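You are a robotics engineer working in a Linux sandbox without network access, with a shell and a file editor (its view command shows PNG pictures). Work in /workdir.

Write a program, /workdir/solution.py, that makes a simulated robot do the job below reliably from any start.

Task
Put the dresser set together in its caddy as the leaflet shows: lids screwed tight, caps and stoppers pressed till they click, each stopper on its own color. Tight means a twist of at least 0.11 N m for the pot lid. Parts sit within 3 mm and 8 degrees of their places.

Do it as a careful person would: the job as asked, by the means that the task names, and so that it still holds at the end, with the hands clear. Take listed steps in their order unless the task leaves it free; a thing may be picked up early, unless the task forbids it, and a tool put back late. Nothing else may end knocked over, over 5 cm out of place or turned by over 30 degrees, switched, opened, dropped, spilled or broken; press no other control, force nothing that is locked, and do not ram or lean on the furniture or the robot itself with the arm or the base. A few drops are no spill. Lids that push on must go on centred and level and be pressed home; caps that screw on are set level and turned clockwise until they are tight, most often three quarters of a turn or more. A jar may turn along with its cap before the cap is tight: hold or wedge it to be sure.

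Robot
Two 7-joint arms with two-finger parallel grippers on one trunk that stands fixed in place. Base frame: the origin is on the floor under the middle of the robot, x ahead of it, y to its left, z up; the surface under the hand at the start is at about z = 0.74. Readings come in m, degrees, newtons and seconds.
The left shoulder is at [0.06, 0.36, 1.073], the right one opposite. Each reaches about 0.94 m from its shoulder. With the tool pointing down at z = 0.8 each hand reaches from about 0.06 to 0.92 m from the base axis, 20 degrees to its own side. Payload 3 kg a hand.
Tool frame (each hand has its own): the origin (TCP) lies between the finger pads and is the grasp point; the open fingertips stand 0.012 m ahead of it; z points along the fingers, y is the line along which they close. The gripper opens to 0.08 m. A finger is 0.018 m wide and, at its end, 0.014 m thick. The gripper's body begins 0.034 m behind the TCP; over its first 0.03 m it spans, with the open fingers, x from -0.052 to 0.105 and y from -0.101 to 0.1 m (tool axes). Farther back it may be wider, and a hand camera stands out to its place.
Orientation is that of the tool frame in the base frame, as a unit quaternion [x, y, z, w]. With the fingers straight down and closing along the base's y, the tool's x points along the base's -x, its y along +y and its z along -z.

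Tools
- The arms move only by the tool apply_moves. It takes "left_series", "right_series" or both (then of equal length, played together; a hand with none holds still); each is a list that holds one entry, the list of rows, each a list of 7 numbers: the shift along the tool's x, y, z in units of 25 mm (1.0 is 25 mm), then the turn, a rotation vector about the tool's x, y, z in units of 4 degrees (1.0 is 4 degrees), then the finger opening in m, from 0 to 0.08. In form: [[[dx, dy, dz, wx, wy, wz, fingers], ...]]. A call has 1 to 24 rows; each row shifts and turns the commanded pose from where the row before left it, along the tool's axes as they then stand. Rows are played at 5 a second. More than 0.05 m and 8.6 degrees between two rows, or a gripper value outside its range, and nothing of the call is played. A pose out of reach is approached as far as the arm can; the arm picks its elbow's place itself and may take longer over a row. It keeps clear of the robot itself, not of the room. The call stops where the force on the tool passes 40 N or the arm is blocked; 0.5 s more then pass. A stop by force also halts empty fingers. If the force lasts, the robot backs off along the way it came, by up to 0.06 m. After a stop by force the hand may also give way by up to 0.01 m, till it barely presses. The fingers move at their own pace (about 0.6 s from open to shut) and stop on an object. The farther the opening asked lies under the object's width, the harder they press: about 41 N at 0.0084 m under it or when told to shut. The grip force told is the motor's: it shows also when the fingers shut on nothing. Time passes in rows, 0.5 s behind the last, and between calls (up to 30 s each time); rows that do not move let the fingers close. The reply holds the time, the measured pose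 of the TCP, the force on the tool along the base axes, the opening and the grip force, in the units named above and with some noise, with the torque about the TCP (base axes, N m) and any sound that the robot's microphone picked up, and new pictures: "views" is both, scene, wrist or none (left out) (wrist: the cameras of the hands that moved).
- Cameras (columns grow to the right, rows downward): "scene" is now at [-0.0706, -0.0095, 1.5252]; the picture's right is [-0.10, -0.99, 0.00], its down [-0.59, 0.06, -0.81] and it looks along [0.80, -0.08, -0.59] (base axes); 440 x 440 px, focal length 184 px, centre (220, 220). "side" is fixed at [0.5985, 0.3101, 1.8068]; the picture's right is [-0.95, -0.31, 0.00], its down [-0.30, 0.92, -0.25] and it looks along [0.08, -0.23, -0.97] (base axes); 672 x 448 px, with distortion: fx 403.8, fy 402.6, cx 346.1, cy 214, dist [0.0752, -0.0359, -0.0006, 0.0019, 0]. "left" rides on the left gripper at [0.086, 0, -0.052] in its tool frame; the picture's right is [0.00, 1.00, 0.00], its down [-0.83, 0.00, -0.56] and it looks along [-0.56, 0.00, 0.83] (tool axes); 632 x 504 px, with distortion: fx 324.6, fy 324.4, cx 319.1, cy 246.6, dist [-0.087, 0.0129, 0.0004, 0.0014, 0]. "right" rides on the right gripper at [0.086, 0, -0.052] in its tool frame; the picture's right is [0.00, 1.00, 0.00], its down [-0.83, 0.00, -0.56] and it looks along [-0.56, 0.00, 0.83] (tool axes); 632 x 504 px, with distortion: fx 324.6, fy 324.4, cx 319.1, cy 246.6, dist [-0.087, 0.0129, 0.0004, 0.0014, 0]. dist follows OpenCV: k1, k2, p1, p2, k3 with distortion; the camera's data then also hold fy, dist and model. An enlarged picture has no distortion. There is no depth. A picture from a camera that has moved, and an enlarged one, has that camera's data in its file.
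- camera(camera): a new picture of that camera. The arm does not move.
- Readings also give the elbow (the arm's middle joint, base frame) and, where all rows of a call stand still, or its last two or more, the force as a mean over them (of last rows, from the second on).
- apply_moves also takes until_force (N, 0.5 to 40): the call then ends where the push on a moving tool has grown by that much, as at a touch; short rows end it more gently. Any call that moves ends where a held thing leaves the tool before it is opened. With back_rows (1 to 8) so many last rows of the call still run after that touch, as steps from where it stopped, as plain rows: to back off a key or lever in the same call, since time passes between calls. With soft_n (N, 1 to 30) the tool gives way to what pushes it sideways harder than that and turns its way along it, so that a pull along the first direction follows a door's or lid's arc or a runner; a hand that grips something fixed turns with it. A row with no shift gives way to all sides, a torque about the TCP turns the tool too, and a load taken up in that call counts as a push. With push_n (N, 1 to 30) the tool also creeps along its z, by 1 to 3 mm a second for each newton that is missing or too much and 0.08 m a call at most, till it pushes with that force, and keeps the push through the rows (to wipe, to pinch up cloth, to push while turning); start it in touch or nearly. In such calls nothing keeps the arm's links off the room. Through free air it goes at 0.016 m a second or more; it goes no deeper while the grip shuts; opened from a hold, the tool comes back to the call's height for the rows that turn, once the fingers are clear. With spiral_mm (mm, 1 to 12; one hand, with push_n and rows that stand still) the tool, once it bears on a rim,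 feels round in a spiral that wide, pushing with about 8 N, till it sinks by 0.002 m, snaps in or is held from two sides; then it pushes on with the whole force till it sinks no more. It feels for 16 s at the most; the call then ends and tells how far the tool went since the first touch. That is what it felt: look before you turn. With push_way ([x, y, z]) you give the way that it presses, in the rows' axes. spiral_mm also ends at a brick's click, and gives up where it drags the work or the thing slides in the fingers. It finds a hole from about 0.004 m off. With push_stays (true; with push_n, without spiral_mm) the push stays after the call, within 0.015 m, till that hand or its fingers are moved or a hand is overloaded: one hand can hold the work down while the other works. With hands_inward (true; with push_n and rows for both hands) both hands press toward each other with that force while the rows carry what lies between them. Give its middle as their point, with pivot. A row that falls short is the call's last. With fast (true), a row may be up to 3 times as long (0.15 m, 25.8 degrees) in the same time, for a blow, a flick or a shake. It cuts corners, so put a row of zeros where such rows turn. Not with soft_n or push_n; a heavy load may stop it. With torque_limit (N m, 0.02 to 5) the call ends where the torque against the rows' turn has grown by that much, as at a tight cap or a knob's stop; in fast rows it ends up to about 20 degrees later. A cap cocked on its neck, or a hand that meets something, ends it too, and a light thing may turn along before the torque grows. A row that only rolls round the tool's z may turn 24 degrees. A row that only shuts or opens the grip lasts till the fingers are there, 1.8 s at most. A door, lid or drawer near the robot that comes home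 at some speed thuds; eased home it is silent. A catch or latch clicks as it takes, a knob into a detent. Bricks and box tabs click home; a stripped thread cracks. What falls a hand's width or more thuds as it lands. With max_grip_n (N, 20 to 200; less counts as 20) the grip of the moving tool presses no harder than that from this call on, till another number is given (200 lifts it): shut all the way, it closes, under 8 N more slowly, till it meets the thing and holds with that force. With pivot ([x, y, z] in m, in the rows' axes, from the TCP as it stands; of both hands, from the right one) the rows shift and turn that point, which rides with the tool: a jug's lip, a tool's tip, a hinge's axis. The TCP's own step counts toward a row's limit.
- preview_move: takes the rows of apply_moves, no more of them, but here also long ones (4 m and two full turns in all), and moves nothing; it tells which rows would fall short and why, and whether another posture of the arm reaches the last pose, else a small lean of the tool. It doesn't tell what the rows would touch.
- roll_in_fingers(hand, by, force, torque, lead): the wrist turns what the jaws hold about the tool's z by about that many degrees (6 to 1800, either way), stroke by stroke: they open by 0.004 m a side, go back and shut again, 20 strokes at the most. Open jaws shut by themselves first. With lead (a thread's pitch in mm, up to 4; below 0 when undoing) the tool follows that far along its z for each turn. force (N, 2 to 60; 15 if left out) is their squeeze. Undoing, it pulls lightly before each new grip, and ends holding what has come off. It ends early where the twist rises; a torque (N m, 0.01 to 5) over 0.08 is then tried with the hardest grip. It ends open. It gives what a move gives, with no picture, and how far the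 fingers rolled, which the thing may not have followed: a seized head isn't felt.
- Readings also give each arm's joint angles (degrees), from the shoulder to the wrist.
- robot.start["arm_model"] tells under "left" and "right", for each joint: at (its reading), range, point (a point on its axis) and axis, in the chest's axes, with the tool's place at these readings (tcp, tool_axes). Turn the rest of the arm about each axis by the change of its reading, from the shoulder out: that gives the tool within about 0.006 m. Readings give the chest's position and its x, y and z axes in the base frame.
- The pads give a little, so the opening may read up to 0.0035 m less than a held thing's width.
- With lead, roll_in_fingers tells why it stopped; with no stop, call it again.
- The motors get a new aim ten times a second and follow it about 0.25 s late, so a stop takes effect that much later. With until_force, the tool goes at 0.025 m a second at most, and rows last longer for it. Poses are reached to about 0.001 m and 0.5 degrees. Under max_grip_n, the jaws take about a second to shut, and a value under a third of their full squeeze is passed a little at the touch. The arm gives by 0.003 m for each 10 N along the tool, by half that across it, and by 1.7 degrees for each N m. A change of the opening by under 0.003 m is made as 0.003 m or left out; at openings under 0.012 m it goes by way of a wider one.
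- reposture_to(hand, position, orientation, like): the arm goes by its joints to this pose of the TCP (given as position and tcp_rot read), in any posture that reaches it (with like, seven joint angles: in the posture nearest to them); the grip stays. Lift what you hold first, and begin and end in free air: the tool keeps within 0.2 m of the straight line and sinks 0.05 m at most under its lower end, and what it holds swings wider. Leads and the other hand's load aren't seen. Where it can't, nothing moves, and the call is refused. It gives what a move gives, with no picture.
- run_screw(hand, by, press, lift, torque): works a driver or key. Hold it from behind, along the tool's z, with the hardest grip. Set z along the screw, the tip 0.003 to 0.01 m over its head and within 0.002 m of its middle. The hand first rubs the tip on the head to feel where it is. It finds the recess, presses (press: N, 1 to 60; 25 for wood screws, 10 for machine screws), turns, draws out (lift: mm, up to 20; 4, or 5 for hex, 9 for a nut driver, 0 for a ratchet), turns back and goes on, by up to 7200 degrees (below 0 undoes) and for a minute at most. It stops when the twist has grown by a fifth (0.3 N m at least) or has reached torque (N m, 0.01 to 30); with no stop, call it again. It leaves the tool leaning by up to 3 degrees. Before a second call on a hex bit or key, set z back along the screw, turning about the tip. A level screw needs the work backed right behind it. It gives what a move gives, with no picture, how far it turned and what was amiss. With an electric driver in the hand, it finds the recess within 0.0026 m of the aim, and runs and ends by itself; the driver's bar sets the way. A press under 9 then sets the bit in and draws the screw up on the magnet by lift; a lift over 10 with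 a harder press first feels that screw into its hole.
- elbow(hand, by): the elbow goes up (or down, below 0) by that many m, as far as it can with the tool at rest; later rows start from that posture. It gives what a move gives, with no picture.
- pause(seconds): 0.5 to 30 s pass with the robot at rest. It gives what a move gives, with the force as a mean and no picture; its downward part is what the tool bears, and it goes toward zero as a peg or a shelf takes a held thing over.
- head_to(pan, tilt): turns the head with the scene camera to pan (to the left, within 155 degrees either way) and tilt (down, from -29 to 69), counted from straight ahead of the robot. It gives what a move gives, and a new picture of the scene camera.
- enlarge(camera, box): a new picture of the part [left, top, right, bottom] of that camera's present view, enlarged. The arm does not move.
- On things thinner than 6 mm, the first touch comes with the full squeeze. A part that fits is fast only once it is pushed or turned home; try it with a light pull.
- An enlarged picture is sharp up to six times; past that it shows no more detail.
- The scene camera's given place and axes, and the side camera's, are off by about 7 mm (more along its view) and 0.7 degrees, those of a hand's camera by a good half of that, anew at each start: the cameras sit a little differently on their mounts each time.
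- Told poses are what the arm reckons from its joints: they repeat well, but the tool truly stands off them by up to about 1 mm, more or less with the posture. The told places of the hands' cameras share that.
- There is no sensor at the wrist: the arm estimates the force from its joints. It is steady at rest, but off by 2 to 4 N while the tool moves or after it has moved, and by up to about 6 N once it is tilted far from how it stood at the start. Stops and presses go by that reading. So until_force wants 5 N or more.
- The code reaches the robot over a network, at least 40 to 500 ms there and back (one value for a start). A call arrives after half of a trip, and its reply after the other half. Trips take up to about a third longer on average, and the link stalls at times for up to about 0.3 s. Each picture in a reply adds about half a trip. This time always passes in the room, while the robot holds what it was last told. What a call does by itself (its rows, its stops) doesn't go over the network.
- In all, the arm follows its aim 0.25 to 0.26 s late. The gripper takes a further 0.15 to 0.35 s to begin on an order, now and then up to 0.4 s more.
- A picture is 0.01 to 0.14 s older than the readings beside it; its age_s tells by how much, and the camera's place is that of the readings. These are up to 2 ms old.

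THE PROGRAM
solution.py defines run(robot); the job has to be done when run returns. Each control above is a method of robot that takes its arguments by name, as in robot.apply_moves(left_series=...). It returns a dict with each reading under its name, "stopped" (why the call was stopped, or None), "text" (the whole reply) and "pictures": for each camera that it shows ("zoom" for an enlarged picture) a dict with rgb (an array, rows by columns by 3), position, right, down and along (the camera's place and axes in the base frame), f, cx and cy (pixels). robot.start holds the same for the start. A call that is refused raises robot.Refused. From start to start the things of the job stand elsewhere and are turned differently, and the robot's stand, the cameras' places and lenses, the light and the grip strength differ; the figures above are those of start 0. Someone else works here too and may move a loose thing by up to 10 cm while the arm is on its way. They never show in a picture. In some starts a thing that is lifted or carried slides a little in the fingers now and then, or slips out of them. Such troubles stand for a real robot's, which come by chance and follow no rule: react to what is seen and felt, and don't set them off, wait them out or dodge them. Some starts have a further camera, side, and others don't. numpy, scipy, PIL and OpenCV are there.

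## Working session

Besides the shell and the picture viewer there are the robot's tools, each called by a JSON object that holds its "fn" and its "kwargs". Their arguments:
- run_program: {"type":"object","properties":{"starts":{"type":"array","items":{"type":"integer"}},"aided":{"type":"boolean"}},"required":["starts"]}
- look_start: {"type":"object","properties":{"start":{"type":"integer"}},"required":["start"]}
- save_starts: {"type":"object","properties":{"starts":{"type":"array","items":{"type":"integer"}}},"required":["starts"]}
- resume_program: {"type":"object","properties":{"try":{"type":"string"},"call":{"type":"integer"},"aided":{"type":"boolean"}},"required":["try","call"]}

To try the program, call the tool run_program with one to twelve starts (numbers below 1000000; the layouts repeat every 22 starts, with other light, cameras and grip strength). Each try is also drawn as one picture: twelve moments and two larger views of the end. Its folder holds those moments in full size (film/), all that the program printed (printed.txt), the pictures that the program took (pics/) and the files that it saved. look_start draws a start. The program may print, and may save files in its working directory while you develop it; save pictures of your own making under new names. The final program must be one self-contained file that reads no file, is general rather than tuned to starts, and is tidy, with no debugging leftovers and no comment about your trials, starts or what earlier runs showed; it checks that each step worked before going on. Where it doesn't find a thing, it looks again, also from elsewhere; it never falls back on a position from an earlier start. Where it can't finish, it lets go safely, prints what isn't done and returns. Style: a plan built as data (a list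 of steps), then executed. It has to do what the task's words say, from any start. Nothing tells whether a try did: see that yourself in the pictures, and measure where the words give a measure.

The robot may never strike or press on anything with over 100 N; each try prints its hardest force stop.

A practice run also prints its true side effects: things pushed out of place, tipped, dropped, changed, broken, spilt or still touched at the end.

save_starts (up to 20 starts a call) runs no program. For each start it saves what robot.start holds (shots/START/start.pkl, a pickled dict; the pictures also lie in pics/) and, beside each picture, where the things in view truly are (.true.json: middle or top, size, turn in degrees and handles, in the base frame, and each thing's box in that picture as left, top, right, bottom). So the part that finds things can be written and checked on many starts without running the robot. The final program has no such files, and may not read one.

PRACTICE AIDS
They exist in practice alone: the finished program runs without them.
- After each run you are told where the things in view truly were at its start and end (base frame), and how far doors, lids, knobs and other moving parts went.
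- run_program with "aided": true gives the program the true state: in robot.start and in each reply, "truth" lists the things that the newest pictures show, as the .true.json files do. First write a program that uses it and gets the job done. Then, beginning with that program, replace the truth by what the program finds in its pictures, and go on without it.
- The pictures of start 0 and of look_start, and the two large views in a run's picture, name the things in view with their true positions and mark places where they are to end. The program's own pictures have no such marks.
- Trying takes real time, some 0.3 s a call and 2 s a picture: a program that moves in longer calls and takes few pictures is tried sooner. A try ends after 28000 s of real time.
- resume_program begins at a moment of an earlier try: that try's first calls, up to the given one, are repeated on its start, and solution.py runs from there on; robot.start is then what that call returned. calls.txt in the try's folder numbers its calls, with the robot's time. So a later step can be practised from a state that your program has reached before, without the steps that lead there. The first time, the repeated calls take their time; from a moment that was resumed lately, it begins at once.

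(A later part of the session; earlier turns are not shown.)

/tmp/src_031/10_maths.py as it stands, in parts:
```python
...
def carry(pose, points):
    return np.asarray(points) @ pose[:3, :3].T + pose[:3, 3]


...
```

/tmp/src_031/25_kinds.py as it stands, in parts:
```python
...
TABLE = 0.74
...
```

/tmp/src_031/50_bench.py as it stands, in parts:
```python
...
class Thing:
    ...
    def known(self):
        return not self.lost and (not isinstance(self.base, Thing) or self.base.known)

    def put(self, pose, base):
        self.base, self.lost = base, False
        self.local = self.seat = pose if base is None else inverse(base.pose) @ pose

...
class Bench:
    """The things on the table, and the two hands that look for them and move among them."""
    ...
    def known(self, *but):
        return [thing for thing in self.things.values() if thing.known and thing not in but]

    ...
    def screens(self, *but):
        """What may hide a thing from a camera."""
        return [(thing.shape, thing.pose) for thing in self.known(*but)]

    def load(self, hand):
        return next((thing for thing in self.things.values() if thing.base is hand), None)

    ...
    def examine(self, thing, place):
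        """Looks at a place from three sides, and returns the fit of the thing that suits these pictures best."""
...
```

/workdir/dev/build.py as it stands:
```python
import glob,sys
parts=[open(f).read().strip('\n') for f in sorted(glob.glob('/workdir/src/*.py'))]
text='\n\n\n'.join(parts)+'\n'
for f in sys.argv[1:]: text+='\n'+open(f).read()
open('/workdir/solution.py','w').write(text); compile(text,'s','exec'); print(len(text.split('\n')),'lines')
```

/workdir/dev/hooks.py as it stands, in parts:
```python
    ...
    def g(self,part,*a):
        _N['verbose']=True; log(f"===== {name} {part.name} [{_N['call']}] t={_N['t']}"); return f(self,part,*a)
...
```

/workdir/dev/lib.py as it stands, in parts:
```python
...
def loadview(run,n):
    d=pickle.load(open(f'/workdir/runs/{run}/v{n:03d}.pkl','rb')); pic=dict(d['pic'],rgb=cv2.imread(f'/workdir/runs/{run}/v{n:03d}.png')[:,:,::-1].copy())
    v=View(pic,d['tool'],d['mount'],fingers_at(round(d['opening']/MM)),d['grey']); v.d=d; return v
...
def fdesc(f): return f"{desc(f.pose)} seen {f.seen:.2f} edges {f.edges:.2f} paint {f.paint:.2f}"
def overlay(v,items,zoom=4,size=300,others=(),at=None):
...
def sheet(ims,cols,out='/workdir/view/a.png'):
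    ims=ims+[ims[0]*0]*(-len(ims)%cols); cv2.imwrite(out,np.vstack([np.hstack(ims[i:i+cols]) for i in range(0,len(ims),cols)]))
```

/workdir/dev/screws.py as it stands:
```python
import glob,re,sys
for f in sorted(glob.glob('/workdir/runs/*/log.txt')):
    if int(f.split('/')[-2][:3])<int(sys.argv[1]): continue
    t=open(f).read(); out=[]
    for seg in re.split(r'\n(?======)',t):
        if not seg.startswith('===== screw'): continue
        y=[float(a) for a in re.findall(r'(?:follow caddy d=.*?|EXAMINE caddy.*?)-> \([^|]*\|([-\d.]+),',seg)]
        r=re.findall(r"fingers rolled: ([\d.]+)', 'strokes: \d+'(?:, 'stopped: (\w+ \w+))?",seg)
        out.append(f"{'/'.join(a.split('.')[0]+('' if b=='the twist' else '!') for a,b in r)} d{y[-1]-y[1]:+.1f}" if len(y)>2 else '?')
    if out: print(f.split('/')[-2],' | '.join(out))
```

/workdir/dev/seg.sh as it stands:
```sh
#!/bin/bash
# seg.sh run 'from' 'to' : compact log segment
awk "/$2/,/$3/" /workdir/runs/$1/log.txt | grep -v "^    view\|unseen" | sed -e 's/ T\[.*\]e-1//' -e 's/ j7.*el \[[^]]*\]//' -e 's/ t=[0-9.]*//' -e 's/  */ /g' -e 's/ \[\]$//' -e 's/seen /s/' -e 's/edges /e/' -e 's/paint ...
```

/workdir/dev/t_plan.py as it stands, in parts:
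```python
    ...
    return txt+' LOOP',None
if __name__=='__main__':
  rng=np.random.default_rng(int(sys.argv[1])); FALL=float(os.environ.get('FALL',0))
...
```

{"fn": "run_program", "kwargs": {"starts": [48,52,56,59,60,62,65,53]}}

```text
start 48: the program ran to its end; ended at 917 s after 328 calls; force stops 0; side effects: none; picture: runs/031_start48/film.png
truly, at the start (base frame, m): dresser caddy middle [0.732, -0.02, 0.764], turned -110.0 degrees; scent bottle middle [0.78, 0.278, 0.775], turned -82.0 degrees; scent bottle middle [0.936, 0.279, 0.775], turned -92.0 degrees; scent bottle middle [0.914, 0.165, 0.775], turned -128.0 degrees; cream pot middle [0.696, 0.178, 0.76], turned -109.0 degrees; open lipstick middle [0.653, -0.266, 0.773], turned -72.0 degrees; cream pot middle [0.604, 0.305, 0.76], turned -68.0 degrees; open lipstick middle [0.667, -0.307, 0.773], turned -72.0 degrees; bottle stopper middle [0.633, -0.395, 0.765], turned -72.0 degrees; bottle stopper middle [0.601, -0.3, 0.765], turned -72.0 degrees; bottle stopper middle [0.617, -0.347, 0.765], turned -72.0 degrees; pot lid middle [0.893, -0.242, 0.748], turned -72.0 degrees; lipstick cap middle [0.681, -0.349, 0.763], turned -72.0 degrees; pot lid middle [0.813, -0.251, 0.748], turned -77.0 degrees; lipstick cap middle [0.695, -0.391, 0.763], turned -72.0 degrees; stopper board middle [0.645, -0.338, 0.748], turned -72.0 degrees
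truly, at the end (base frame, m): dresser caddy middle [0.732, -0.019, 0.764], turned -111.0 degrees; scent bottle middle [0.793, 0.049, 0.783], turned -20.0 degrees; scent bottle middle [0.763, -0.03, 0.783], turned -68.0 degrees; scent bottle middle [0.733, -0.11, 0.783], turned -111.0 degrees; cream pot middle [0.731, 0.079, 0.768], turned -111.0 degrees; open lipstick middle [0.706, 0.014, 0.777], turned -46.0 degrees; cream pot middle [0.665, -0.092, 0.768], turned -111.0 degrees; open lipstick middle [0.691, -0.027, 0.777], turned -51.0 degrees; bottle stopper middle [0.793, 0.049, 0.828], turned 69.0 degrees; bottle stopper middle [0.763, -0.03, 0.828], turned -51.0 degrees; bottle stopper middle [0.733, -0.11, 0.828], turned -52.0 degrees; pot lid middle [0.731, 0.079, 0.787], turned 102.0 degrees; lipstick cap middle [0.706, 0.014, 0.795], turned -1.0 degrees; pot lid middle [0.665, -0.092, 0.787], turned 112.0 degrees; lipstick cap middle [0.691, -0.027, 0.795], turned -22.0 degrees; stopper board middle [0.646, -0.338, 0.748], turned -72.0 degrees

start 52: the program ran to its end; ended at 836 s after 335 calls; force stops 0; side effects: none; picture: runs/031_start52/film.png
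truly, at the start (base frame, m): dresser caddy middle [0.777, 0.008, 0.764], turned -95.0 degrees; scent bottle middle [0.899, 0.275, 0.775], turned -109.0 degrees; scent bottle middle [0.756, 0.341, 0.775], turned -106.0 degrees; scent bottle middle [0.749, 0.241, 0.775], turned -67.0 degrees; cream pot middle [0.614, 0.15, 0.76], turned -71.0 degrees; open lipstick middle [0.72, -0.248, 0.773], turned -116.0 degrees; cream pot middle [0.623, 0.35, 0.76], turned -56.0 degrees; open lipstick middle [0.701, -0.287, 0.773], turned -116.0 degrees; bottle stopper middle [0.616, -0.326, 0.765], turned -116.0 degrees; bottle stopper middle [0.66, -0.236, 0.765], turned -116.0 degrees; bottle stopper middle [0.638, -0.281, 0.765], turned -116.0 degrees; pot lid middle [0.799, -0.244, 0.748], turned -122.0 degrees; lipstick cap middle [0.682, -0.327, 0.763], turned -116.0 degrees; pot lid middle [0.842, -0.362, 0.748], turned -84.0 degrees; lipstick cap middle [0.663, -0.366, 0.763], turned -116.0 degrees; stopper board middle [0.665, -0.294, 0.748], turned -116.0 degrees
truly, at the end (base frame, m): dresser caddy middle [0.783, 0.004, 0.764], turned -98.0 degrees; scent bottle middle [0.828, 0.084, 0.783], turned -98.0 degrees; scent bottle middle [0.816, 0.0, 0.783], turned 170.0 degrees; scent bottle middle [0.804, -0.084, 0.783], turned -98.0 degrees; cream pot middle [0.76, 0.101, 0.768], turned -98.0 degrees; open lipstick middle [0.751, 0.032, 0.777], turned -38.0 degrees; cream pot middle [0.734, -0.081, 0.768], turned 83.0 degrees; open lipstick middle [0.744, -0.012, 0.777], turned 110.0 degrees; bottle stopper middle [0.828, 0.084, 0.828], turned -50.0 degrees; bottle stopper middle [0.816, 0.0, 0.828], turned -53.0 degrees; bottle stopper middle [0.804, -0.084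, 0.828], turned 1.0 degrees; pot lid middle [0.76, 0.101, 0.787], turned 49.0 degrees; lipstick cap middle [0.751, 0.032, 0.795], turned 7.0 degrees; pot lid middle [0.734, -0.081, 0.787], turned 116.0 degrees; lipstick cap middle [0.744, -0.012, 0.795], turned -67.0 degrees; stopper board middle [0.665, -0.294, 0.748], turned -116.0 degrees

start 56: the program ran to its end; ended at 953 s after 351 calls; force stops 0; side effects: none; picture: runs/031_start56/film.png
truly, at the start (base frame, m): dresser caddy middle [0.783, -0.038, 0.764], turned -80.0 degrees; scent bottle middle [0.765, 0.333, 0.775], turned -110.0 degrees; scent bottle middle [0.945, 0.322, 0.775], turned -108.0 degrees; scent bottle middle [0.925, 0.11, 0.775], turned -110.0 degrees; cream pot middle [0.771, 0.206, 0.76], turned -63.0 degrees; open lipstick middle [0.719, -0.257, 0.773], turned -93.0 degrees; cream pot middle [0.605, 0.272, 0.76], turned -80.0 degrees; open lipstick middle [0.717, -0.301, 0.773], turned -93.0 degrees; bottle stopper middle [0.653, -0.369, 0.765], turned -93.0 degrees; bottle stopper middle [0.658, -0.269, 0.765], turned -93.0 degrees; bottle stopper middle [0.656, -0.319, 0.765], turned -93.0 degrees; pot lid middle [0.889, -0.264, 0.748], turned -91.0 degrees; lipstick cap middle [0.714, -0.345, 0.763], turned -93.0 degrees; pot lid middle [0.829, -0.391, 0.748], turned -85.0 degrees; lipstick cap middle [0.712, -0.389, 0.763], turned -93.0 degrees; stopper board middle [0.686, -0.321, 0.748], turned -93.0 degrees
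truly, at the end (base frame, m): dresser caddy middle [0.774, -0.054, 0.764], turned -101.0 degrees; scent bottle middle [0.823, 0.024, 0.783], turned 169.0 degrees; scent bottle middle [0.807, -0.059, 0.783], turned -107.0 degrees; scent bottle middle [0.79, -0.143, 0.783], turned 79.0 degrees; cream pot middle [0.755, 0.043, 0.768], turned -100.0 degrees; open lipstick middle [0.743, -0.025, 0.777], turned -116.0 degrees; cream pot middle [0.721, -0.138, 0.768], turned 169.0 degrees; open lipstick middle [0.735, -0.068, 0.777], turned -86.0 degrees; bottle stopper middle [0.823, 0.024, 0.828], turned 5.0 degrees; bottle stopper middle [0.807, -0.059, 0.828], turned 5.0 degrees; bottle stopper middle [0.79, -0.143, 0.828], turned -89.0 degrees; pot lid middle [0.755, 0.043, 0.787], turned 80.0 degrees; lipstick cap middle [0.743, -0.025, 0.795], turned -71.0 degrees; pot lid middle [0.721, -0.138, 0.787], turned 115.0 degrees; lipstick cap middle [0.735, -0.068, 0.795], turned -10.0 degrees; stopper board middle [0.686, -0.321, 0.748], turned -93.0 degrees

start 59: the program ran to its end; ended at 827 s after 332 calls; force stops 0; side effects: none; picture: runs/031_start59/film.png
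truly, at the start (base frame, m): dresser caddy middle [0.774, 0.015, 0.764], turned -106.0 degrees; scent bottle middle [0.751, 0.312, 0.775], turned -121.0 degrees; scent bottle middle [0.859, 0.409, 0.775], turned -90.0 degrees; scent bottle middle [0.945, 0.206, 0.775], turned -95.0 degrees; cream pot middle [0.616, 0.222, 0.76], turned -102.0 degrees; open lipstick middle [0.744, -0.202, 0.773], turned -98.0 degrees; cream pot middle [0.658, 0.313, 0.76], turned -88.0 degrees; open lipstick middle [0.738, -0.245, 0.773], turned -98.0 degrees; bottle stopper middle [0.668, -0.308, 0.765], turned -98.0 degrees; bottle stopper middle [0.682, -0.209, 0.765], turned -98.0 degrees; bottle stopper middle [0.675, -0.258, 0.765], turned -98.0 degrees; pot lid middle [0.888, -0.182, 0.748], turned -60.0 degrees; lipstick cap middle [0.731, -0.289, 0.763], turned -98.0 degrees; pot lid middle [0.819, -0.343, 0.748], turned -91.0 degrees; lipstick cap middle [0.725, -0.332, 0.763], turned -98.0 degrees; stopper board middle [0.705, -0.263, 0.748], turned -98.0 degrees
truly, at the end (base frame, m): dresser caddy middle [0.774, 0.015, 0.764], turned -106.0 degrees; scent bottle middle [0.83, 0.087, 0.783], turned 164.0 degrees; scent bottle middle [0.806, 0.006, 0.783], turned -121.0 degrees; scent bottle middle [0.782, -0.075, 0.783], turned -106.0 degrees; cream pot middle [0.765, 0.114, 0.768], turned -105.0 degrees; open lipstick middle [0.746, 0.047, 0.777], turned -47.0 degrees; cream pot middle [0.713, -0.063, 0.768], turned 72.0 degrees; open lipstick middle [0.734, 0.004, 0.777], turned 103.0 degrees; bottle stopper middle [0.83, 0.087, 0.828], turned -106.0 degrees; bottle stopper middle [0.806, 0.006, 0.828], turned -30.0 degrees; bottle stopper middle [0.782,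 -0.075, 0.828], turned -91.0 degrees; pot lid middle [0.765, 0.114, 0.787], turned 149.0 degrees; lipstick cap middle [0.746, 0.047, 0.795], turned -62.0 degrees; pot lid middle [0.713, -0.063, 0.787], turned 117.0 degrees; lipstick cap middle [0.734, 0.004, 0.795], turned -17.0 degrees

start 60: the program ran to its end; ended at 750 s after 296 calls; force stops 0; side effects: none; picture: runs/031_start60/film.png
truly, at the start (base frame, m): dresser caddy middle [0.764, 0.026, 0.764], turned -90.0 degrees; scent bottle middle [0.777, 0.338, 0.775], turned -69.0 degrees; scent bottle middle [0.936, 0.39, 0.775], turned -56.0 degrees; scent bottle middle [0.902, 0.225, 0.775], turned -61.0 degrees; cream pot middle [0.588, 0.21, 0.76], turned -102.0 degrees; open lipstick middle [0.674, -0.217, 0.773], turned -64.0 degrees; cream pot middle [0.774, 0.239, 0.76], turned -57.0 degrees; open lipstick middle [0.693, -0.257, 0.773], turned -64.0 degrees; bottle stopper middle [0.67, -0.348, 0.765], turned -64.0 degrees; bottle stopper middle [0.627, -0.258, 0.765], turned -64.0 degrees; bottle stopper middle [0.649, -0.303, 0.765], turned -64.0 degrees; pot lid middle [0.803, -0.27, 0.748], turned -95.0 degrees; lipstick cap middle [0.712, -0.296, 0.763], turned -64.0 degrees; pot lid middle [0.854, -0.34, 0.748], turned -82.0 degrees; lipstick cap middle [0.731, -0.336, 0.763], turned -64.0 degrees; stopper board middle [0.676, -0.29, 0.748], turned -64.0 degrees
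truly, at the end (base frame, m): dresser caddy middle [0.759, 0.024, 0.764], turned -94.0 degrees; scent bottle middle [0.798, 0.106, 0.783], turned -94.0 degrees; scent bottle middle [0.793, 0.022, 0.783], turned -41.0 degrees; scent bottle middle [0.787, -0.063, 0.783], turned -94.0 degrees; cream pot middle [0.717, -0.066, 0.768], turned -94.0 degrees; open lipstick middle [0.725, 0.048, 0.777], turned -49.0 degrees; cream pot middle [0.729, 0.118, 0.768], turned -94.0 degrees; open lipstick middle [0.722, 0.005, 0.777], turned -50.0 degrees; bottle stopper middle [0.798, 0.106, 0.828], turned 44.0 degrees; bottle stopper middle [0.793, 0.022, 0.828], turned 56.0 degrees; bottle stopper middle [0.787, -0.063, 0.828], turned -5.0 degrees; pot lid middle [0.729, 0.118, 0.787], turned 157.0 degrees; lipstick cap middle [0.725, 0.048, 0.795], turned -19.0 degrees; pot lid middle [0.717, -0.066, 0.787], turned 124.0 degrees; lipstick cap middle [0.722, 0.005, 0.795], turned -19.0 degrees; stopper board middle [0.675, -0.289, 0.748], turned -65.0 degrees

start 62: the program ran to its end; ended at 1566 s after 435 calls; force stops 0; side effects: none; picture: runs/031_start62/film.png
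truly, at the start (base frame, m): dresser caddy middle [0.756, -0.042, 0.764], turned -80.0 degrees; scent bottle middle [0.869, 0.217, 0.775], turned -79.0 degrees; scent bottle middle [0.883, 0.331, 0.775], turned -86.0 degrees; scent bottle middle [0.754, 0.185, 0.775], turned -117.0 degrees; cream pot middle [0.677, 0.177, 0.76], turned -105.0 degrees; open lipstick middle [0.733, -0.253, 0.773], turned -80.0 degrees; cream pot middle [0.709, 0.282, 0.76], turned -109.0 degrees; open lipstick middle [0.741, -0.296, 0.773], turned -80.0 degrees; bottle stopper middle [0.694, -0.377, 0.765], turned -80.0 degrees; bottle stopper middle [0.677, -0.278, 0.765], turned -80.0 degrees; bottle stopper middle [0.685, -0.328, 0.765], turned -80.0 degrees; pot lid middle [0.865, -0.24, 0.748], turned -102.0 degrees; lipstick cap middle [0.748, -0.339, 0.763], turned -80.0 degrees; pot lid middle [0.828, -0.358, 0.748], turned -109.0 degrees; lipstick cap middle [0.756, -0.383, 0.763], turned -80.0 degrees; stopper board middle [0.715, -0.323, 0.748], turned -80.0 degrees
truly, at the end (base frame, m): dresser caddy middle [0.756, -0.042, 0.764], turned -80.0 degrees; scent bottle middle [0.774, 0.047, 0.783], turned -80.0 degrees; scent bottle middle [0.788, -0.036, 0.783], turned -105.0 degrees; scent bottle middle [0.804, -0.12, 0.783], turned -80.0 degrees; cream pot middle [0.704, 0.042, 0.768], turned -78.0 degrees; open lipstick middle [0.717, -0.027, 0.777], turned -110.0 degrees; cream pot middle [0.736, -0.139, 0.768], turned -79.0 degrees; open lipstick middle [0.733, -0.202, 0.75], turned -77.0 degrees; bottle stopper middle [0.774, 0.047, 0.828], turned -156.0 degrees; bottle stopper middle [0.788, -0.036, 0.828], turned 9.0 degrees; bottle stopper middle [0.804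, -0.12, 0.828], turned -63.0 degrees; pot lid middle [0.704, 0.042, 0.787], turned 119.0 degrees; lipstick cap middle [0.748, -0.339, 0.763], turned -80.0 degrees; pot lid middle [0.736, -0.139, 0.787], turned 97.0 degrees; lipstick cap middle [0.756, -0.383, 0.763], turned -80.0 degrees; stopper board middle [0.715, -0.323, 0.748], turned -80.0 degrees
Stopped: the right lipstick is out of the hands' reach
Not done: set the right lipstick
Not done: set the left cap
Not done: press the left cap
Not done: set the right cap
Not done: press the right cap

start 65: the program ran to its end; ended at 734 s after 293 calls; force stops 0; side effects: none; picture: runs/031_start65/film.png
truly, at the start (base frame, m): dresser caddy middle [0.741, 0.007, 0.764], turned -82.0 degrees; scent bottle middle [0.855, 0.301, 0.775], turned -107.0 degrees; scent bottle middle [0.846, 0.41, 0.775], turned -73.0 degrees; scent bottle middle [0.788, 0.227, 0.775], turned -124.0 degrees; cream pot middle [0.619, 0.251, 0.76], turned -65.0 degrees; open lipstick middle [0.754, -0.274, 0.773], turned -116.0 degrees; cream pot middle [0.706, 0.223, 0.76], turned -84.0 degrees; open lipstick middle [0.735, -0.314, 0.773], turned -116.0 degrees; bottle stopper middle [0.649, -0.352, 0.765], turned -116.0 degrees; bottle stopper middle [0.693, -0.262, 0.765], turned -116.0 degrees; bottle stopper middle [0.671, -0.307, 0.765], turned -116.0 degrees; pot lid middle [0.853, -0.186, 0.748], turned -99.0 degrees; lipstick cap middle [0.715, -0.353, 0.763], turned -116.0 degrees; pot lid middle [0.916, -0.265, 0.748], turned -85.0 degrees; lipstick cap middle [0.696, -0.393, 0.763], turned -116.0 degrees; stopper board middle [0.698, -0.32, 0.748], turned -116.0 degrees
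truly, at the end (base frame, m): dresser caddy middle [0.722, -0.002, 0.764], turned -94.0 degrees; scent bottle middle [0.762, 0.081, 0.783], turned -94.0 degrees; scent bottle middle [0.755, -0.004, 0.783], turned -107.0 degrees; scent bottle middle [0.75, -0.088, 0.783], turned -94.0 degrees; cream pot middle [0.681, -0.091, 0.768], turned 88.0 degrees; open lipstick middle [0.688, 0.023, 0.777], turned -107.0 degrees; cream pot middle [0.693, 0.093, 0.768], turned -93.0 degrees; open lipstick middle [0.686, -0.021, 0.777], turned -79.0 degrees; bottle stopper middle [0.762, 0.081, 0.828], turned 86.0 degrees; bottle stopper middle [0.755, -0.004, 0.828], turned -94.0 degrees; bottle stopper middle [0.75, -0.088, 0.828], turned -92.0 degrees; pot lid middle [0.693, 0.093, 0.787], turned 94.0 degrees; lipstick cap middle [0.688, 0.023, 0.795], turned 102.0 degrees; pot lid middle [0.681, -0.091, 0.787], turned 78.0 degrees; lipstick cap middle [0.686, -0.021, 0.795], turned -80.0 degrees; stopper board middle [0.698, -0.32, 0.748], turned -116.0 degrees

start 53: the program ran to its end; ended at 824 s after 322 calls; force stops 0; side effects: none; picture: runs/031_start53/film.png
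truly, at the start (base frame, m): dresser caddy middle [0.78, -0.025, 0.764], turned -72.0 degrees; scent bottle middle [0.837, 0.175, 0.775], turned -114.0 degrees; scent bottle middle [0.885, 0.297, 0.775], turned -61.0 degrees; scent bottle middle [0.913, 0.218, 0.775], turned -55.0 degrees; cream pot middle [0.71, 0.231, 0.76], turned -87.0 degrees; open lipstick middle [0.702, -0.267, 0.773], turned -107.0 degrees; cream pot middle [0.64, 0.226, 0.76], turned -90.0 degrees; open lipstick middle [0.689, -0.309, 0.773], turned -107.0 degrees; bottle stopper middle [0.611, -0.36, 0.765], turned -107.0 degrees; bottle stopper middle [0.64, -0.265, 0.765], turned -107.0 degrees; bottle stopper middle [0.625, -0.313, 0.765], turned -107.0 degrees; pot lid middle [0.802, -0.243, 0.748], turned -106.0 degrees; lipstick cap middle [0.676, -0.351, 0.763], turned -107.0 degrees; pot lid middle [0.79, -0.381, 0.748], turned -117.0 degrees; lipstick cap middle [0.663, -0.393, 0.763], turned -107.0 degrees; stopper board middle [0.654, -0.321, 0.748], turned -107.0 degrees
truly, at the end (base frame, m): dresser caddy middle [0.781, -0.025, 0.764], turned -73.0 degrees; scent bottle middle [0.788, 0.065, 0.783], turned -73.0 degrees; scent bottle middle [0.813, -0.015, 0.783], turned -89.0 degrees; scent bottle middle [0.838, -0.096, 0.783], turned -73.0 degrees; cream pot middle [0.774, -0.123, 0.768], turned -164.0 degrees; open lipstick middle [0.741, -0.014, 0.777], turned -87.0 degrees; cream pot middle [0.719, 0.053, 0.768], turned -73.0 degrees; open lipstick middle [0.753, -0.056, 0.777], turned -149.0 degrees; bottle stopper middle [0.788, 0.065, 0.828], turned -14.0 degrees; bottle stopper middle [0.813, -0.015, 0.828], turned 122.0 degrees; bottle stopper middle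 [0.838, -0.096, 0.828], turned 30.0 degrees; pot lid middle [0.719, 0.053, 0.787], turned 91.0 degrees; lipstick cap middle [0.741, -0.014, 0.795], turned 17.0 degrees; pot lid middle [0.774, -0.123, 0.787], turned 77.0 degrees; lipstick cap middle [0.753, -0.056, 0.795], turned -43.0 degrees; stopper board middle [0.654, -0.321, 0.748], turned -107.0 degrees
```

```bash
cd /workdir; grep -n "MISHAP" runs/031_start*/log.txt | cut -c1-160; python dev/screws.py 31; W=220 dev/seg.sh 031_start56 '===== screw left lid' '===== set green' | grep -A22 "===== screw" | head -60
```

```text
runs/031_start48/log.txt:588:  MISHAP [273] v103 the left cap slipped out of the fingers
runs/031_start52/log.txt:163:  MISHAP [81] v36 the right lid isn't where it was
runs/031_start53/log.txt:232:  MISHAP [115] v46 the fingers met something on their way to the green bottle
runs/031_start56/log.txt:242:  MISHAP [125] v47 the green bottle slipped out of the fingers
runs/031_start59/log.txt:34:  MISHAP [26] v16 the left pot slipped out of the fingers
runs/031_start62/log.txt:64:  MISHAP [39] v21 the right pot slipped out of the fingers
runs/031_start62/log.txt:571:  MISHAP [256] v99 the right lipstick slipped out of the fingers
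runs/031_start62/log.txt:615:  MISHAP [281] v113 the right lipstick is out of the hands' reach
runs/031_start62/log.txt:658:  MISHAP [305] v127 the right lipstick is out of the hands' reach
runs/031_start62/log.txt:701:  MISHAP [329] v141 the right lipstick is out of the hands' reach
runs/031_start62/log.txt:744:  MISHAP [353] v155 the right lipstick is out of the hands' reach
runs/031_start62/log.txt:787:  MISHAP [377] v169 the right lipstick is out of the hands' reach
runs/031_start62/log.txt:847:  MISHAP [410] v189 the right lipstick is out of the hands' reach
runs/031_start62/log.txt:890:  MISHAP [434] v203 the right lipstick is out of the hands' reach
031_start48 503/10/2 d-0.2 | 500/10/2 d-0.1
031_start52 503/9/2 d-0.3 | 516/9/2 d-3.8
031_start53 493/10/2 d+0.0 | 509/9/1 d-1.4
031_start56 483/9/2 d-13.4 | 515/9/1 d-7.9
031_start59 507/10/2 d-0.8 | 505/10/1 d-0.1
031_start60 493/14/1 d-3.2 | 514/7/2 d-0.9
031_start62 499/9/2 d+0.0 | 505/9/2 d+0.0
031_start65 494/10/2 d-11.6 | 510/9/2 d-0.1
===== screw left lid [63]
 [64] right (399.2,-504.5,1001.7|179.9,179.7) F[ 1.8 -0.3 0.9] g50.2/0.1
 [65] right (399.4,-504.0,1001.7|-179.9,179.7) F[ 1.3 -1. 0.8] g50.2/0.0
 [66] left (732.0,47.7,871.5|115.7,179.8) F[-0.5 0.2 -2.3] g51.8/0.1
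 [67] left (731.0,45.5,874.8|115.1,179.8) F[ 1. -0.9 -1.1] g51.8/0.1
 follow caddy d=[ 0.52 -0.27 -0.39] -> (783.3,-38.4,739.7|-79.6,0.0) s0.67 e0.97 p0.90
 follow left lid d=[ 0.13 -0.06 0. ] -> (731.5,45.6,782.7|10.4,0.0) s1.00 e0.83 p0.76
 [68] left (731.2,45.3,822.6|115.1,179.8) F[ 0.1 -1.2 0.6] g51.8/0.1
 [69] left (731.0,45.5,822.0|115.2,179.8) F[ 0.9 -1.6 0.5] g51.8/0.2
 follow caddy d=[ 0.06 -0.04 0.49] -> (783.4,-38.4,740.2|-79.6,0.0) s0.63 e0.97 p0.70
 follow left lid d=[0.02 0.03 0. ] -> (731.6,45.6,783.2|10.4,0.0) s1.00 e0.89 p0.74
 [70] left (731.7,45.6,797.9|115.5,179.9) F[ 1.4 -0.6 0.6] g51.8/0.0
 [71] left (731.6,45.6,797.9|115.5,179.9) F[ 1.1 -0.7 0.6] g41.6/37.1
 [72] left (731.2,46.2,794.6|5.8,179.8) F[-1. -0.8 -0.1] g63.4/0.1 ['fingers rolled: 483.0', 'strokes: 5', 'stopped: the twist at the wrist rose to the torque asked for']
 [73] left (731.3,46.4,794.5|-8.6,179.8) F[-0.1 -0.2 -1.6] g63.4/0.0 ['fingers rolled: 9.0', 'strokes: 2', 'stopped: the twist at the wrist rose to the torque asked for']
 [74] left (731.3,46.1,794.2|-15.3,179.7) F[ 0.6 -0.3 -0.6] g63.6/0.0 ['fingers rolled: 2.0', 'strokes: 2', 'stopped: the twist at the wrist rose to the torque asked for']
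 [75] left (731.6,46.5,849.7|-15.3,179.7) F[ 0. -1.2 -2.3] g63.6/0.1
 [76] left (731.6,46.5,849.4|-15.3,179.7) F[ 0. -1.2 -2.4] g63.6/0.1
 follow caddy d=[ 0.21 -0.32 0.1 ] -> (762.2,-47.7,740.3|-93.0,0.0) s0.47 e0.89 p0.29
 HEIGHT left lid (0.1,0.1,30.2|-0.0,0.0) s0.82 e0.95 p0.65
===== set right lid [76]
 ROUTE right lid right cost 1.8 h 17 w 42.9 pick (829.2,-390.1,756.5|-150.0,180.0) place (721.5,-137.7,799.8|-123.0,180.0) goal (721.5,-137.7,783.3|27.0,0.0) last True 0.1s
 [77] left (453.5,430.5,998.5|148.9,179.8) F[ 2.1 -1.9 -1.4] g63.6/0.0
--
===== screw right lid [91]
 [92] right (722.0,-137.6,874.9|-137.4,179.6) F[ 1.8 -0.8 1. ] g50.2/0.0
 follow caddy d=[-0.01 -0.13 0.04] -> (762.2,-47.9,740.1|-93.0,0.0) s0.77 e0.74 p0.83
 follow right lid d=[ 0.2 -0.29 -0. ] -> (721.8,-137.8,783.1|27.7,0.0) s1.00 e0.98 p0.84
 [93] right (721.9,-137.2,820.4|-137.3,179.7) F[ 0.5 -1.1 1.2] g50.2/0.0
 [94] right (722.0,-137.4,820.7|-137.3,179.7) F[ 0.6 -1. 1.1] g50.2/0.1
 follow caddy d=[-0.02 0.16 0.16] -> (762.2,-47.8,740.2|-92.9,0.0) s0.66 e0.82 p0.75
 follow right lid d=[-0.15 -0.02 -0. ] -> (721.6,-137.7,783.2|27.7,0.0) s1.00 e0.99 p0.81
 [95] right (721.5,-137.8,798.5|-137.4,179.7) F[ 0.7 -1.7 1.4] g50.2/0.0
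 [96] right (721.6,-137.8,798.1|-137.4,179.7) F[ 0.8 -1.6 1.3] g41.6/36.7
 [97] right (720.9,-138.2,794.2|-126.8,179.5) F[ 1.4 -1.2 0.8] g63.6/0.0 ['fingers rolled: 515.0', 'strokes: 6', 'stopped: the twist at the wrist rose to the torque asked for']
 [98] right (720.5,-138.3,794.2|-139.0,179.3) F[ 1. -1.2 0.7] g63.6/0.1 ['fingers rolled: 9.0', 'strokes: 2', 'stopped: the twist at the wrist rose to the torque asked for']
 [99] right (720.4,-138.4,794.3|-143.2,179.4) F[ 1.1 -0.9 0.1] g63.6/0.1 ['fingers rolled: 1.0', 'strokes: 2', 'stopped: the twist at the wrist rose to the torque asked for']
 [100] right (720.2,-138.4,848.6|-143.2,179.4) F[ 0.4 -1.5 -0.9] g63.6/0.2
 [101] right (720.3,-138.3,848.5|-143.2,179.4) F[ 0.3 -1.6 -0.7] g63.6/0.0
 follow caddy d=[-0.25 -0.06 -0.26] -> (773.6,-54.1,740.0|-100.8,0.0) s0.77 e0.81 p0.72
 HEIGHT right lid (0.5,0.3,30.1|0.0,0.0) s0.83 e0.93 p0.87
===== set green bottle [101]
```

View /workdir/runs/031_start62/film.png

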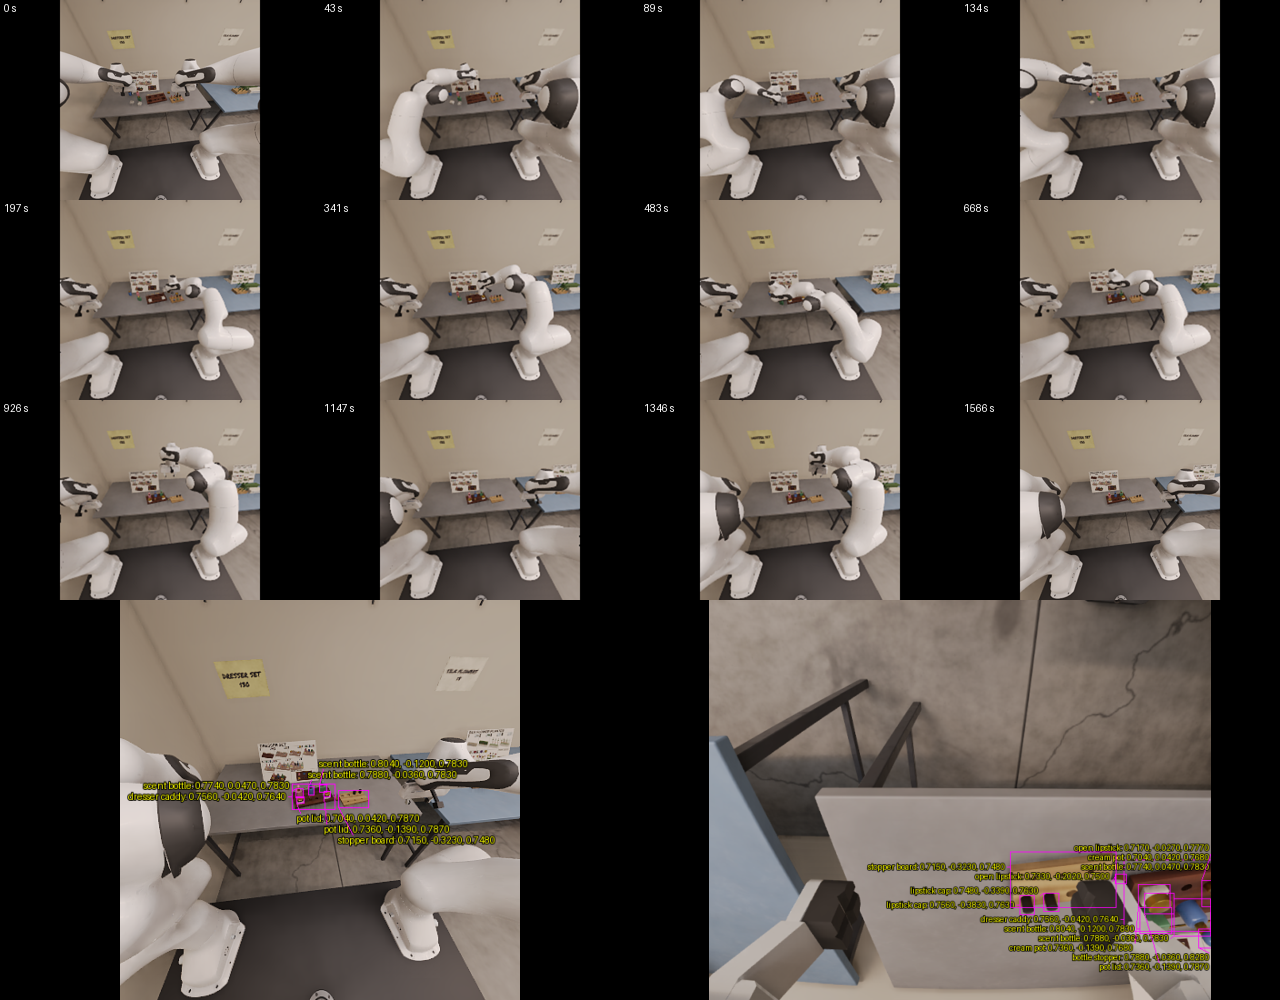

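```bash
cd /workdir; sed -n 560,616p runs/031_start62/log.txt | grep -v "unseen" | sed -e 's/ T\[.*\]e-1//' -e 's/ j7.*el \[[^]]*\]//' | grep -v '^    \[' | cut -c1-190; cat dev/crop.py; python dev/crop.py 031_start62 100,101,102:0.733,-0.202,0.75
```

```text
      follow board d=[ 0.28 -0.06 -0.08] -> (715.0,-321.9,740.0|-80.4,0.0) seen 0.85 edges 1.00 paint 0.88
      follow right lipstick d=[ 0.02 -0.02  0.  ] -> (740.9,-295.2,744.0|-80.4,0.0) seen 0.77 edges 0.95 paint 0.32
    view 99 right call 252 t=788.5 tool (740.9,-294.9,824.2|144.6,179.8)
      follow board d=[ 0.2  -0.05  0.09] -> (715.2,-321.9,740.1|-80.4,0.0) seen 0.71 edges 1.00 paint 0.89
      follow right lipstick d=[-0.09 -0.    0.  ] -> (741.0,-295.2,744.1|-80.4,0.0) seen 0.77 edges 0.90 paint 0.29
  MISHAP [256] v99 the right lipstick slipped out of the fingers
    view 100 right call 259 t=803.3 tool (677.5,-159.6,995.7|150.2,179.8)
    view 101 right call 260 t=809.3 tool (722.8,-189.7,1002.8|-30.2,161.8)
    view 102 right call 261 t=813.1 tool (738.8,-183.0,1003.3|-119.8,162.0)
  EXAMINE right lipstick v100 at (733.7,-193.6,813.6|-73.7,0.1) -> (733.7,-193.6,813.6|75.7,0.0) seen 0.00 edges 0.00 paint 0.00 7.5s
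    view 103 right call 262 t=823.4 tool (713.8,-198.9,1103.9|179.8,168.1)
    view 104 left call 264 t=830.4 tool (715.0,202.5,1094.0|-179.8,168.2)
    view 105 right call 266 t=837.0 tool (746.1,-287.8,1085.1|150.2,179.7)
    view 106 left call 268 t=843.9 tool (746.6,293.4,1076.2|-149.9,179.8)
    view 107 right call 270 t=850.6 tool (644.0,-95.5,1100.6|-130.3,169.8)
    view 108 left call 272 t=857.6 tool (646.6,96.2,1089.6|130.0,169.6)
    view 109 right call 274 t=864.6 tool (622.8,-450.3,1106.2|179.9,165.1)
    view 110 left call 276 t=869.7 tool (623.2,451.6,1096.1|179.9,164.7)
    view 111 right call 278 t=878.1 tool (652.1,-207.7,993.8|179.9,179.7)
    view 112 right call 279 t=884.8 tool (707.2,-208.4,1003.6|-0.0,161.8)
    view 113 right call 281 t=894.2 tool (718.4,-219.2,1002.9|89.6,161.9)
  EXAMINE right lipstick v111 at (717.8,-208.0,753.0|0.0,0.0) -> (704.5,-206.7,749.1|-113.7,90.0) seen 1.00 edges 0.52 paint 0.71 6.1s
===== set right lipstick [281] t=894.2
  ROUTE right lipstick none 1.1s
  MISHAP [281] v113 the right lipstick is out of the hands' reach
exec(open('/workdir/dev/lib.py').read())
# crop.py run n1,n2:x,y,z ...
ims=[]; Z=float(os.environ.get('Z',2.5))
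for a in sys.argv[2:]:
    ns,p=a.split(':'); p=np.array(p.split(','),float)*MM
    for n in ns.split(','):
        v=loadview(sys.argv[1],int(n)); im=overlay(v,[],Z,220,at=p); cv2.putText(im,n,(3,14),0,.5,(0,255,255)); ims.append(im)
sheet(ims,6)
```

View /workdir/view/a.png

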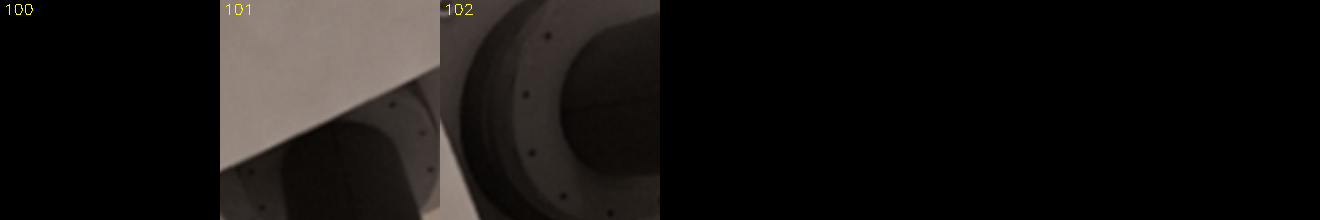

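```bash
cd /workdir; python dev/crop.py 031_start62 100,101,102,111,112,113:733,-202,750; grep EXAMINE runs/031_start62/log.txt | cut -c1-170
```

```text
  EXAMINE right pot v22 at (709.6,282.6,759.8|-19.0,0.0) -> (709.9,282.5,740.0|-18.9,0.0) seen 1.00 edges 0.79 paint 0.69 6.9s
  EXAMINE right lipstick v100 at (733.7,-193.6,813.6|-73.7,0.1) -> (733.7,-193.6,813.6|75.7,0.0) seen 0.00 edges 0.00 paint 0.00 7.5s
  EXAMINE right lipstick v111 at (717.8,-208.0,753.0|0.0,0.0) -> (704.5,-206.7,749.1|-113.7,90.0) seen 1.00 edges 0.52 paint 0.71 6.1s
  EXAMINE right lipstick v114 at (704.5,-206.7,749.1|-113.7,90.0) -> (704.5,-206.7,749.1|0.0,90.0) seen 0.00 edges 0.00 paint 0.00 6.7s
  EXAMINE right lipstick v125 at (718.0,-208.0,752.4|0.0,0.0) -> (703.5,-205.2,749.1|3.7,90.0) seen 1.00 edges 0.54 paint 0.69 6.3s
  EXAMINE right lipstick v128 at (703.5,-205.2,749.1|3.7,90.0) -> (703.5,-205.2,749.1|0.0,90.0) seen 0.00 edges 0.00 paint 0.00 6.8s
  EXAMINE right lipstick v139 at (718.3,-208.0,753.3|0.0,0.0) -> (703.8,-206.0,749.1|158.9,90.0) seen 1.00 edges 0.58 paint 0.73 6.9s
  EXAMINE right lipstick v142 at (703.8,-206.0,749.1|158.9,90.0) -> (703.8,-206.0,749.1|0.0,90.0) seen 0.00 edges 0.00 paint 0.00 6.6s
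  EXAMINE right lipstick v153 at (717.7,-208.1,753.3|0.0,0.0) -> (703.7,-206.3,749.1|21.1,90.0) seen 1.00 edges 0.53 paint 0.73 6.4s
  EXAMINE right lipstick v156 at (703.7,-206.3,749.1|21.1,90.0) -> (703.7,-206.3,749.1|0.0,90.0) seen 0.00 edges 0.00 paint 0.00 6.5s
  EXAMINE right lipstick v167 at (718.0,-208.0,752.4|0.0,0.0) -> (703.6,-204.7,749.1|-9.9,90.0) seen 1.00 edges 0.58 paint 0.68 6.0s
  EXAMINE right lipstick v170 at (703.6,-204.7,749.1|-9.9,90.0) -> (703.6,-204.7,749.1|0.0,90.0) seen 0.00 edges 0.00 paint 0.00 6.4s
  EXAMINE right lipstick v181 at (717.4,-208.3,753.0|0.0,0.0) -> (704.2,-206.7,749.1|13.2,90.0) seen 1.00 edges 0.52 paint 0.47 11.1s
  EXAMINE right lipstick v184 at (752.5,-357.9,761.2|0.0,0.0) -> (704.9,-208.8,749.1|5.7,90.0) seen 0.60 edges 0.79 paint 0.78 2.7s
  EXAMINE right lipstick v187 at (704.9,-208.8,749.1|5.7,90.0) -> (704.3,-207.1,749.1|9.8,90.0) seen 1.00 edges 0.57 paint 0.50 11.2s
  EXAMINE right lipstick v190 at (704.3,-207.1,749.1|9.8,90.0) -> (704.3,-207.1,749.1|0.0,90.0) seen 0.00 edges 0.00 paint 0.00 6.1s
  EXAMINE right lipstick v201 at (717.5,-208.1,752.7|0.0,0.0) -> (703.9,-206.5,749.1|-173.5,90.0) seen 1.00 edges 0.53 paint 0.74 6.0s
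```

View /workdir/view/a.png

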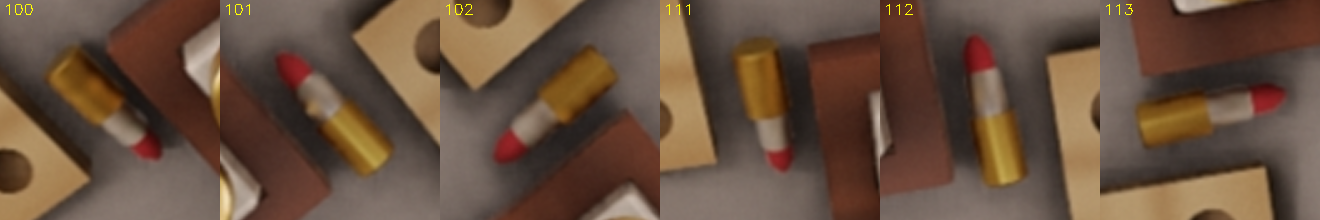

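```bash
cd /workdir; cat > dev/x_screw.py <<'E'
SIDE='left'
def run(robot):
    def show(tag,r):
        txt=[l for l in r['text'].split('\n') if l.startswith(('fingers','strokes','stopped'))]
        t=robot.camera(camera=SIDE)['truth']
        print(tag,[(x['name'][-5:],x.get('turn',x.get('yaw')),x['centre'][2]) for x in t if x['name'] in('dresser caddy','pot lid','cream pot') and (x['name']=='dresser caddy' or x['centre'][1]>0)],'T',r[SIDE+'_ft_torque'][2],'F',r[SIDE+'_ft_force'],'j7',r[SIDE+'_joint angles'][6],[a[:40] for a in txt])
    show('start',robot.start)
    for by,tq in ((440,.08),(720,.08),(25,.2),(15,.2)):
        show(by,robot.roll_in_fingers(hand=SIDE,by=by,force=30,torque=tq,lead=3))
    show('grip',robot.apply_moves(**{SIDE+'_series':[[[0]*7]*5]}))
    for k in range(6):
        show('slow',robot.apply_moves(**{SIDE+'_series':[[[0,0,0,0,0,.1,0]]*5+[[0]*7]*3]}))
E
python dev/build.py dev/x_screw.py
```

```text
1916 lines
```

{"fn": "resume_program", "kwargs": {"try": "031_start56", "call": 71, "aided": true}}

```text
start 56: the program ran to its end; ended at 290 s after 23 calls; force stops 0; side effects: ds lid0 is still touched; picture: runs/032_start56/film.png
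truly, at the start (base frame, m): dresser caddy middle [0.783, -0.038, 0.764], turned -80.0 degrees; scent bottle middle [0.765, 0.333, 0.775], turned -110.0 degrees; scent bottle middle [0.945, 0.322, 0.775], turned -108.0 degrees; scent bottle middle [0.925, 0.11, 0.775], turned -110.0 degrees; cream pot middle [0.771, 0.206, 0.76], turned -63.0 degrees; open lipstick middle [0.719, -0.257, 0.773], turned -93.0 degrees; cream pot middle [0.605, 0.272, 0.76], turned -80.0 degrees; open lipstick middle [0.717, -0.301, 0.773], turned -93.0 degrees; bottle stopper middle [0.653, -0.369, 0.765], turned -93.0 degrees; bottle stopper middle [0.658, -0.269, 0.765], turned -93.0 degrees; bottle stopper middle [0.656, -0.319, 0.765], turned -93.0 degrees; pot lid middle [0.889, -0.264, 0.748], turned -91.0 degrees; lipstick cap middle [0.714, -0.345, 0.763], turned -93.0 degrees; pot lid middle [0.829, -0.391, 0.748], turned -85.0 degrees; lipstick cap middle [0.712, -0.389, 0.763], turned -93.0 degrees; stopper board middle [0.686, -0.321, 0.748], turned -93.0 degrees
truly, at the end (base frame, m): dresser caddy middle [0.762, -0.049, 0.764], turned -94.0 degrees; scent bottle middle [0.765, 0.333, 0.775], turned -110.0 degrees; scent bottle middle [0.945, 0.322, 0.775], turned -108.0 degrees; scent bottle middle [0.925, 0.11, 0.775], turned -110.0 degrees; cream pot middle [0.732, 0.045, 0.768], turned -96.0 degrees; open lipstick middle [0.719, -0.257, 0.773], turned -93.0 degrees; cream pot middle [0.721, -0.138, 0.768], turned 176.0 degrees; open lipstick middle [0.717, -0.301, 0.773], turned -93.0 degrees; bottle stopper middle [0.653, -0.369, 0.765], turned -93.0 degrees; bottle stopper middle [0.658, -0.269, 0.765], turned -93.0 degrees; bottle stopper middle [0.656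, -0.319, 0.765], turned -93.0 degrees; pot lid middle [0.732, 0.045, 0.787], turned 83.0 degrees; lipstick cap middle [0.714, -0.345, 0.763], turned -93.0 degrees; pot lid middle [0.829, -0.391, 0.748], turned -85.0 degrees; lipstick cap middle [0.712, -0.389, 0.763], turned -93.0 degrees; stopper board middle [0.686, -0.321, 0.748], turned -93.0 degrees
start [('caddy', -80.0, 0.764), ('m pot', -79.0, 0.768), ('t lid', -80.0, 0.791)] T 0.11 F [1.1, -0.7, 0.6] j7 -23.8 []
440 [('caddy', -80.0, 0.764), ('m pot', -81.0, 0.768), ('t lid', -159.0, 0.788)] T -0.02 F [0.3, -1.4, 1.2] j7 -104.7 ['fingers rolled: 440.0', 'strokes: 4']
720 [('caddy', -80.0, 0.764), ('m pot', -79.0, 0.768), ('t lid', 112.0, 0.787)] T -0.17 F [1.3, 0.5, -1.9] j7 -22.8 ['fingers rolled: 63.0', 'strokes: 3', 'stopped: the twist at the wrist rose to ']
25 [('caddy', -80.0, 0.764), ('m pot', -80.0, 0.768), ('t lid', 99.0, 0.787)] T 0.01 F [1.9, -1.0, -1.3] j7 -36.2 ['fingers rolled: 10.0', 'strokes: 2', 'stopped: the twist at the wrist rose to ']
15 [('caddy', -86.0, 0.764), ('m pot', -85.0, 0.768), ('t lid', 94.0, 0.787)] T -0.17 F [0.4, -1.6, -0.8] j7 -42.4 ['fingers rolled: 2.0', 'strokes: 2', 'stopped: the twist at the wrist rose to ']
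grip [('caddy', -86.0, 0.764), ('m pot', -85.0, 0.768), ('t lid', 94.0, 0.787)] T -0.16 F [0.3, -1.7, -0.8] j7 -42.4 []
slow [('caddy', -86.0, 0.764), ('m pot', -87.0, 0.768), ('t lid', 92.0, 0.787)] T -0.08 F [-1.1, 0.1, -1.0] j7 -44.1 []
slow [('caddy', -86.0, 0.764), ('m pot', -88.0, 0.768), ('t lid', 91.0, 0.787)] T 0.46 F [-0.2, 1.5, -1.6] j7 -45.1 []
slow [('caddy', -88.0, 0.764), ('m pot', -90.0, 0.768), ('t lid', 89.0, 0.787)] T 0.56 F [1.0, 0.5, 0.1] j7 -46.8 []
slow [('caddy', -90.0, 0.764), ('m pot', -92.0, 0.768), ('t lid', 87.0, 0.787)] T 0.53 F [0.8, -0.6, -1.4] j7 -48.7 []
slow [('caddy', -92.0, 0.764), ('m pot', -94.0, 0.768), ('t lid', 85.0, 0.787)] T 0.53 F [1.6, -0.6, -0.5] j7 -50.7 []
slow [('caddy', -94.0, 0.764), ('m pot', -96.0, 0.768), ('t lid', 83.0, 0.787)] T 0.4 F [2.4, -1.6, -0.5] j7 -52.5 []
```

```bash
cd /workdir; cat > dev/t_ex.py <<'E'
exec(open('/workdir/dev/lib.py').read())
class R: pass
def bench_at(run,n,shot=0):
    r=R(); r.start=pickle.load(open(f'/workdir/shots/{shot}/start.pkl','rb')); b=Bench(r); st=loadview(run,n).d['state']
    for k,(p,base,lost) in st.items(): b.things[k].put(p,None)
    for k,(p,base,lost) in st.items():
        if base in b.things: b.things[k].put(p,b.things[base])
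    for k,(p,base,lost) in st.items(): b.things[k].lost=lost
    points=np.vstack([carry(t.pose,t.shape.skin) for t in b.known()]); feet=points[points[:,2]<TABLE+.03,:2]; b.corners=np.minimum(feet.min(0),(.58,-.4)),np.maximum(feet.max(0),(.9,.35)); b.edge=.53
    return b
if __name__=='__main__':
    run,n,name=sys.argv[1],int(sys.argv[2]),sys.argv[3]
    b=bench_at(run,n); t=b.things[name]; views=[loadview(run,k) for k in range(n,n+3)]
    b.views_of=lambda p:views
    _fa=fit_anyhow
    def fit_anyhow(*a):
        f=_fa(*a); print('anyhow',a[2]*1e3,fdesc(f)); L.append(f); return f
    L=[]
    f=b.examine(t,t.pose); print(fdesc(f))
    sheet([overlay(v,[(t.shape,g.pose)],4,300,b.screens()) for g in L[:2] for v in views],6)
E
python dev/t_ex.py 031_start62 100 'right lipstick'
```

```text
anyhow [ 718.09 -205.97  758.47] (705.6,-209.5,743.8|11.6,87.7) seen 1.00 edges 0.52 paint 0.67
(733.7,-193.6,813.6|75.7,0.0) seen 0.00 edges 0.00 paint 0.00
```

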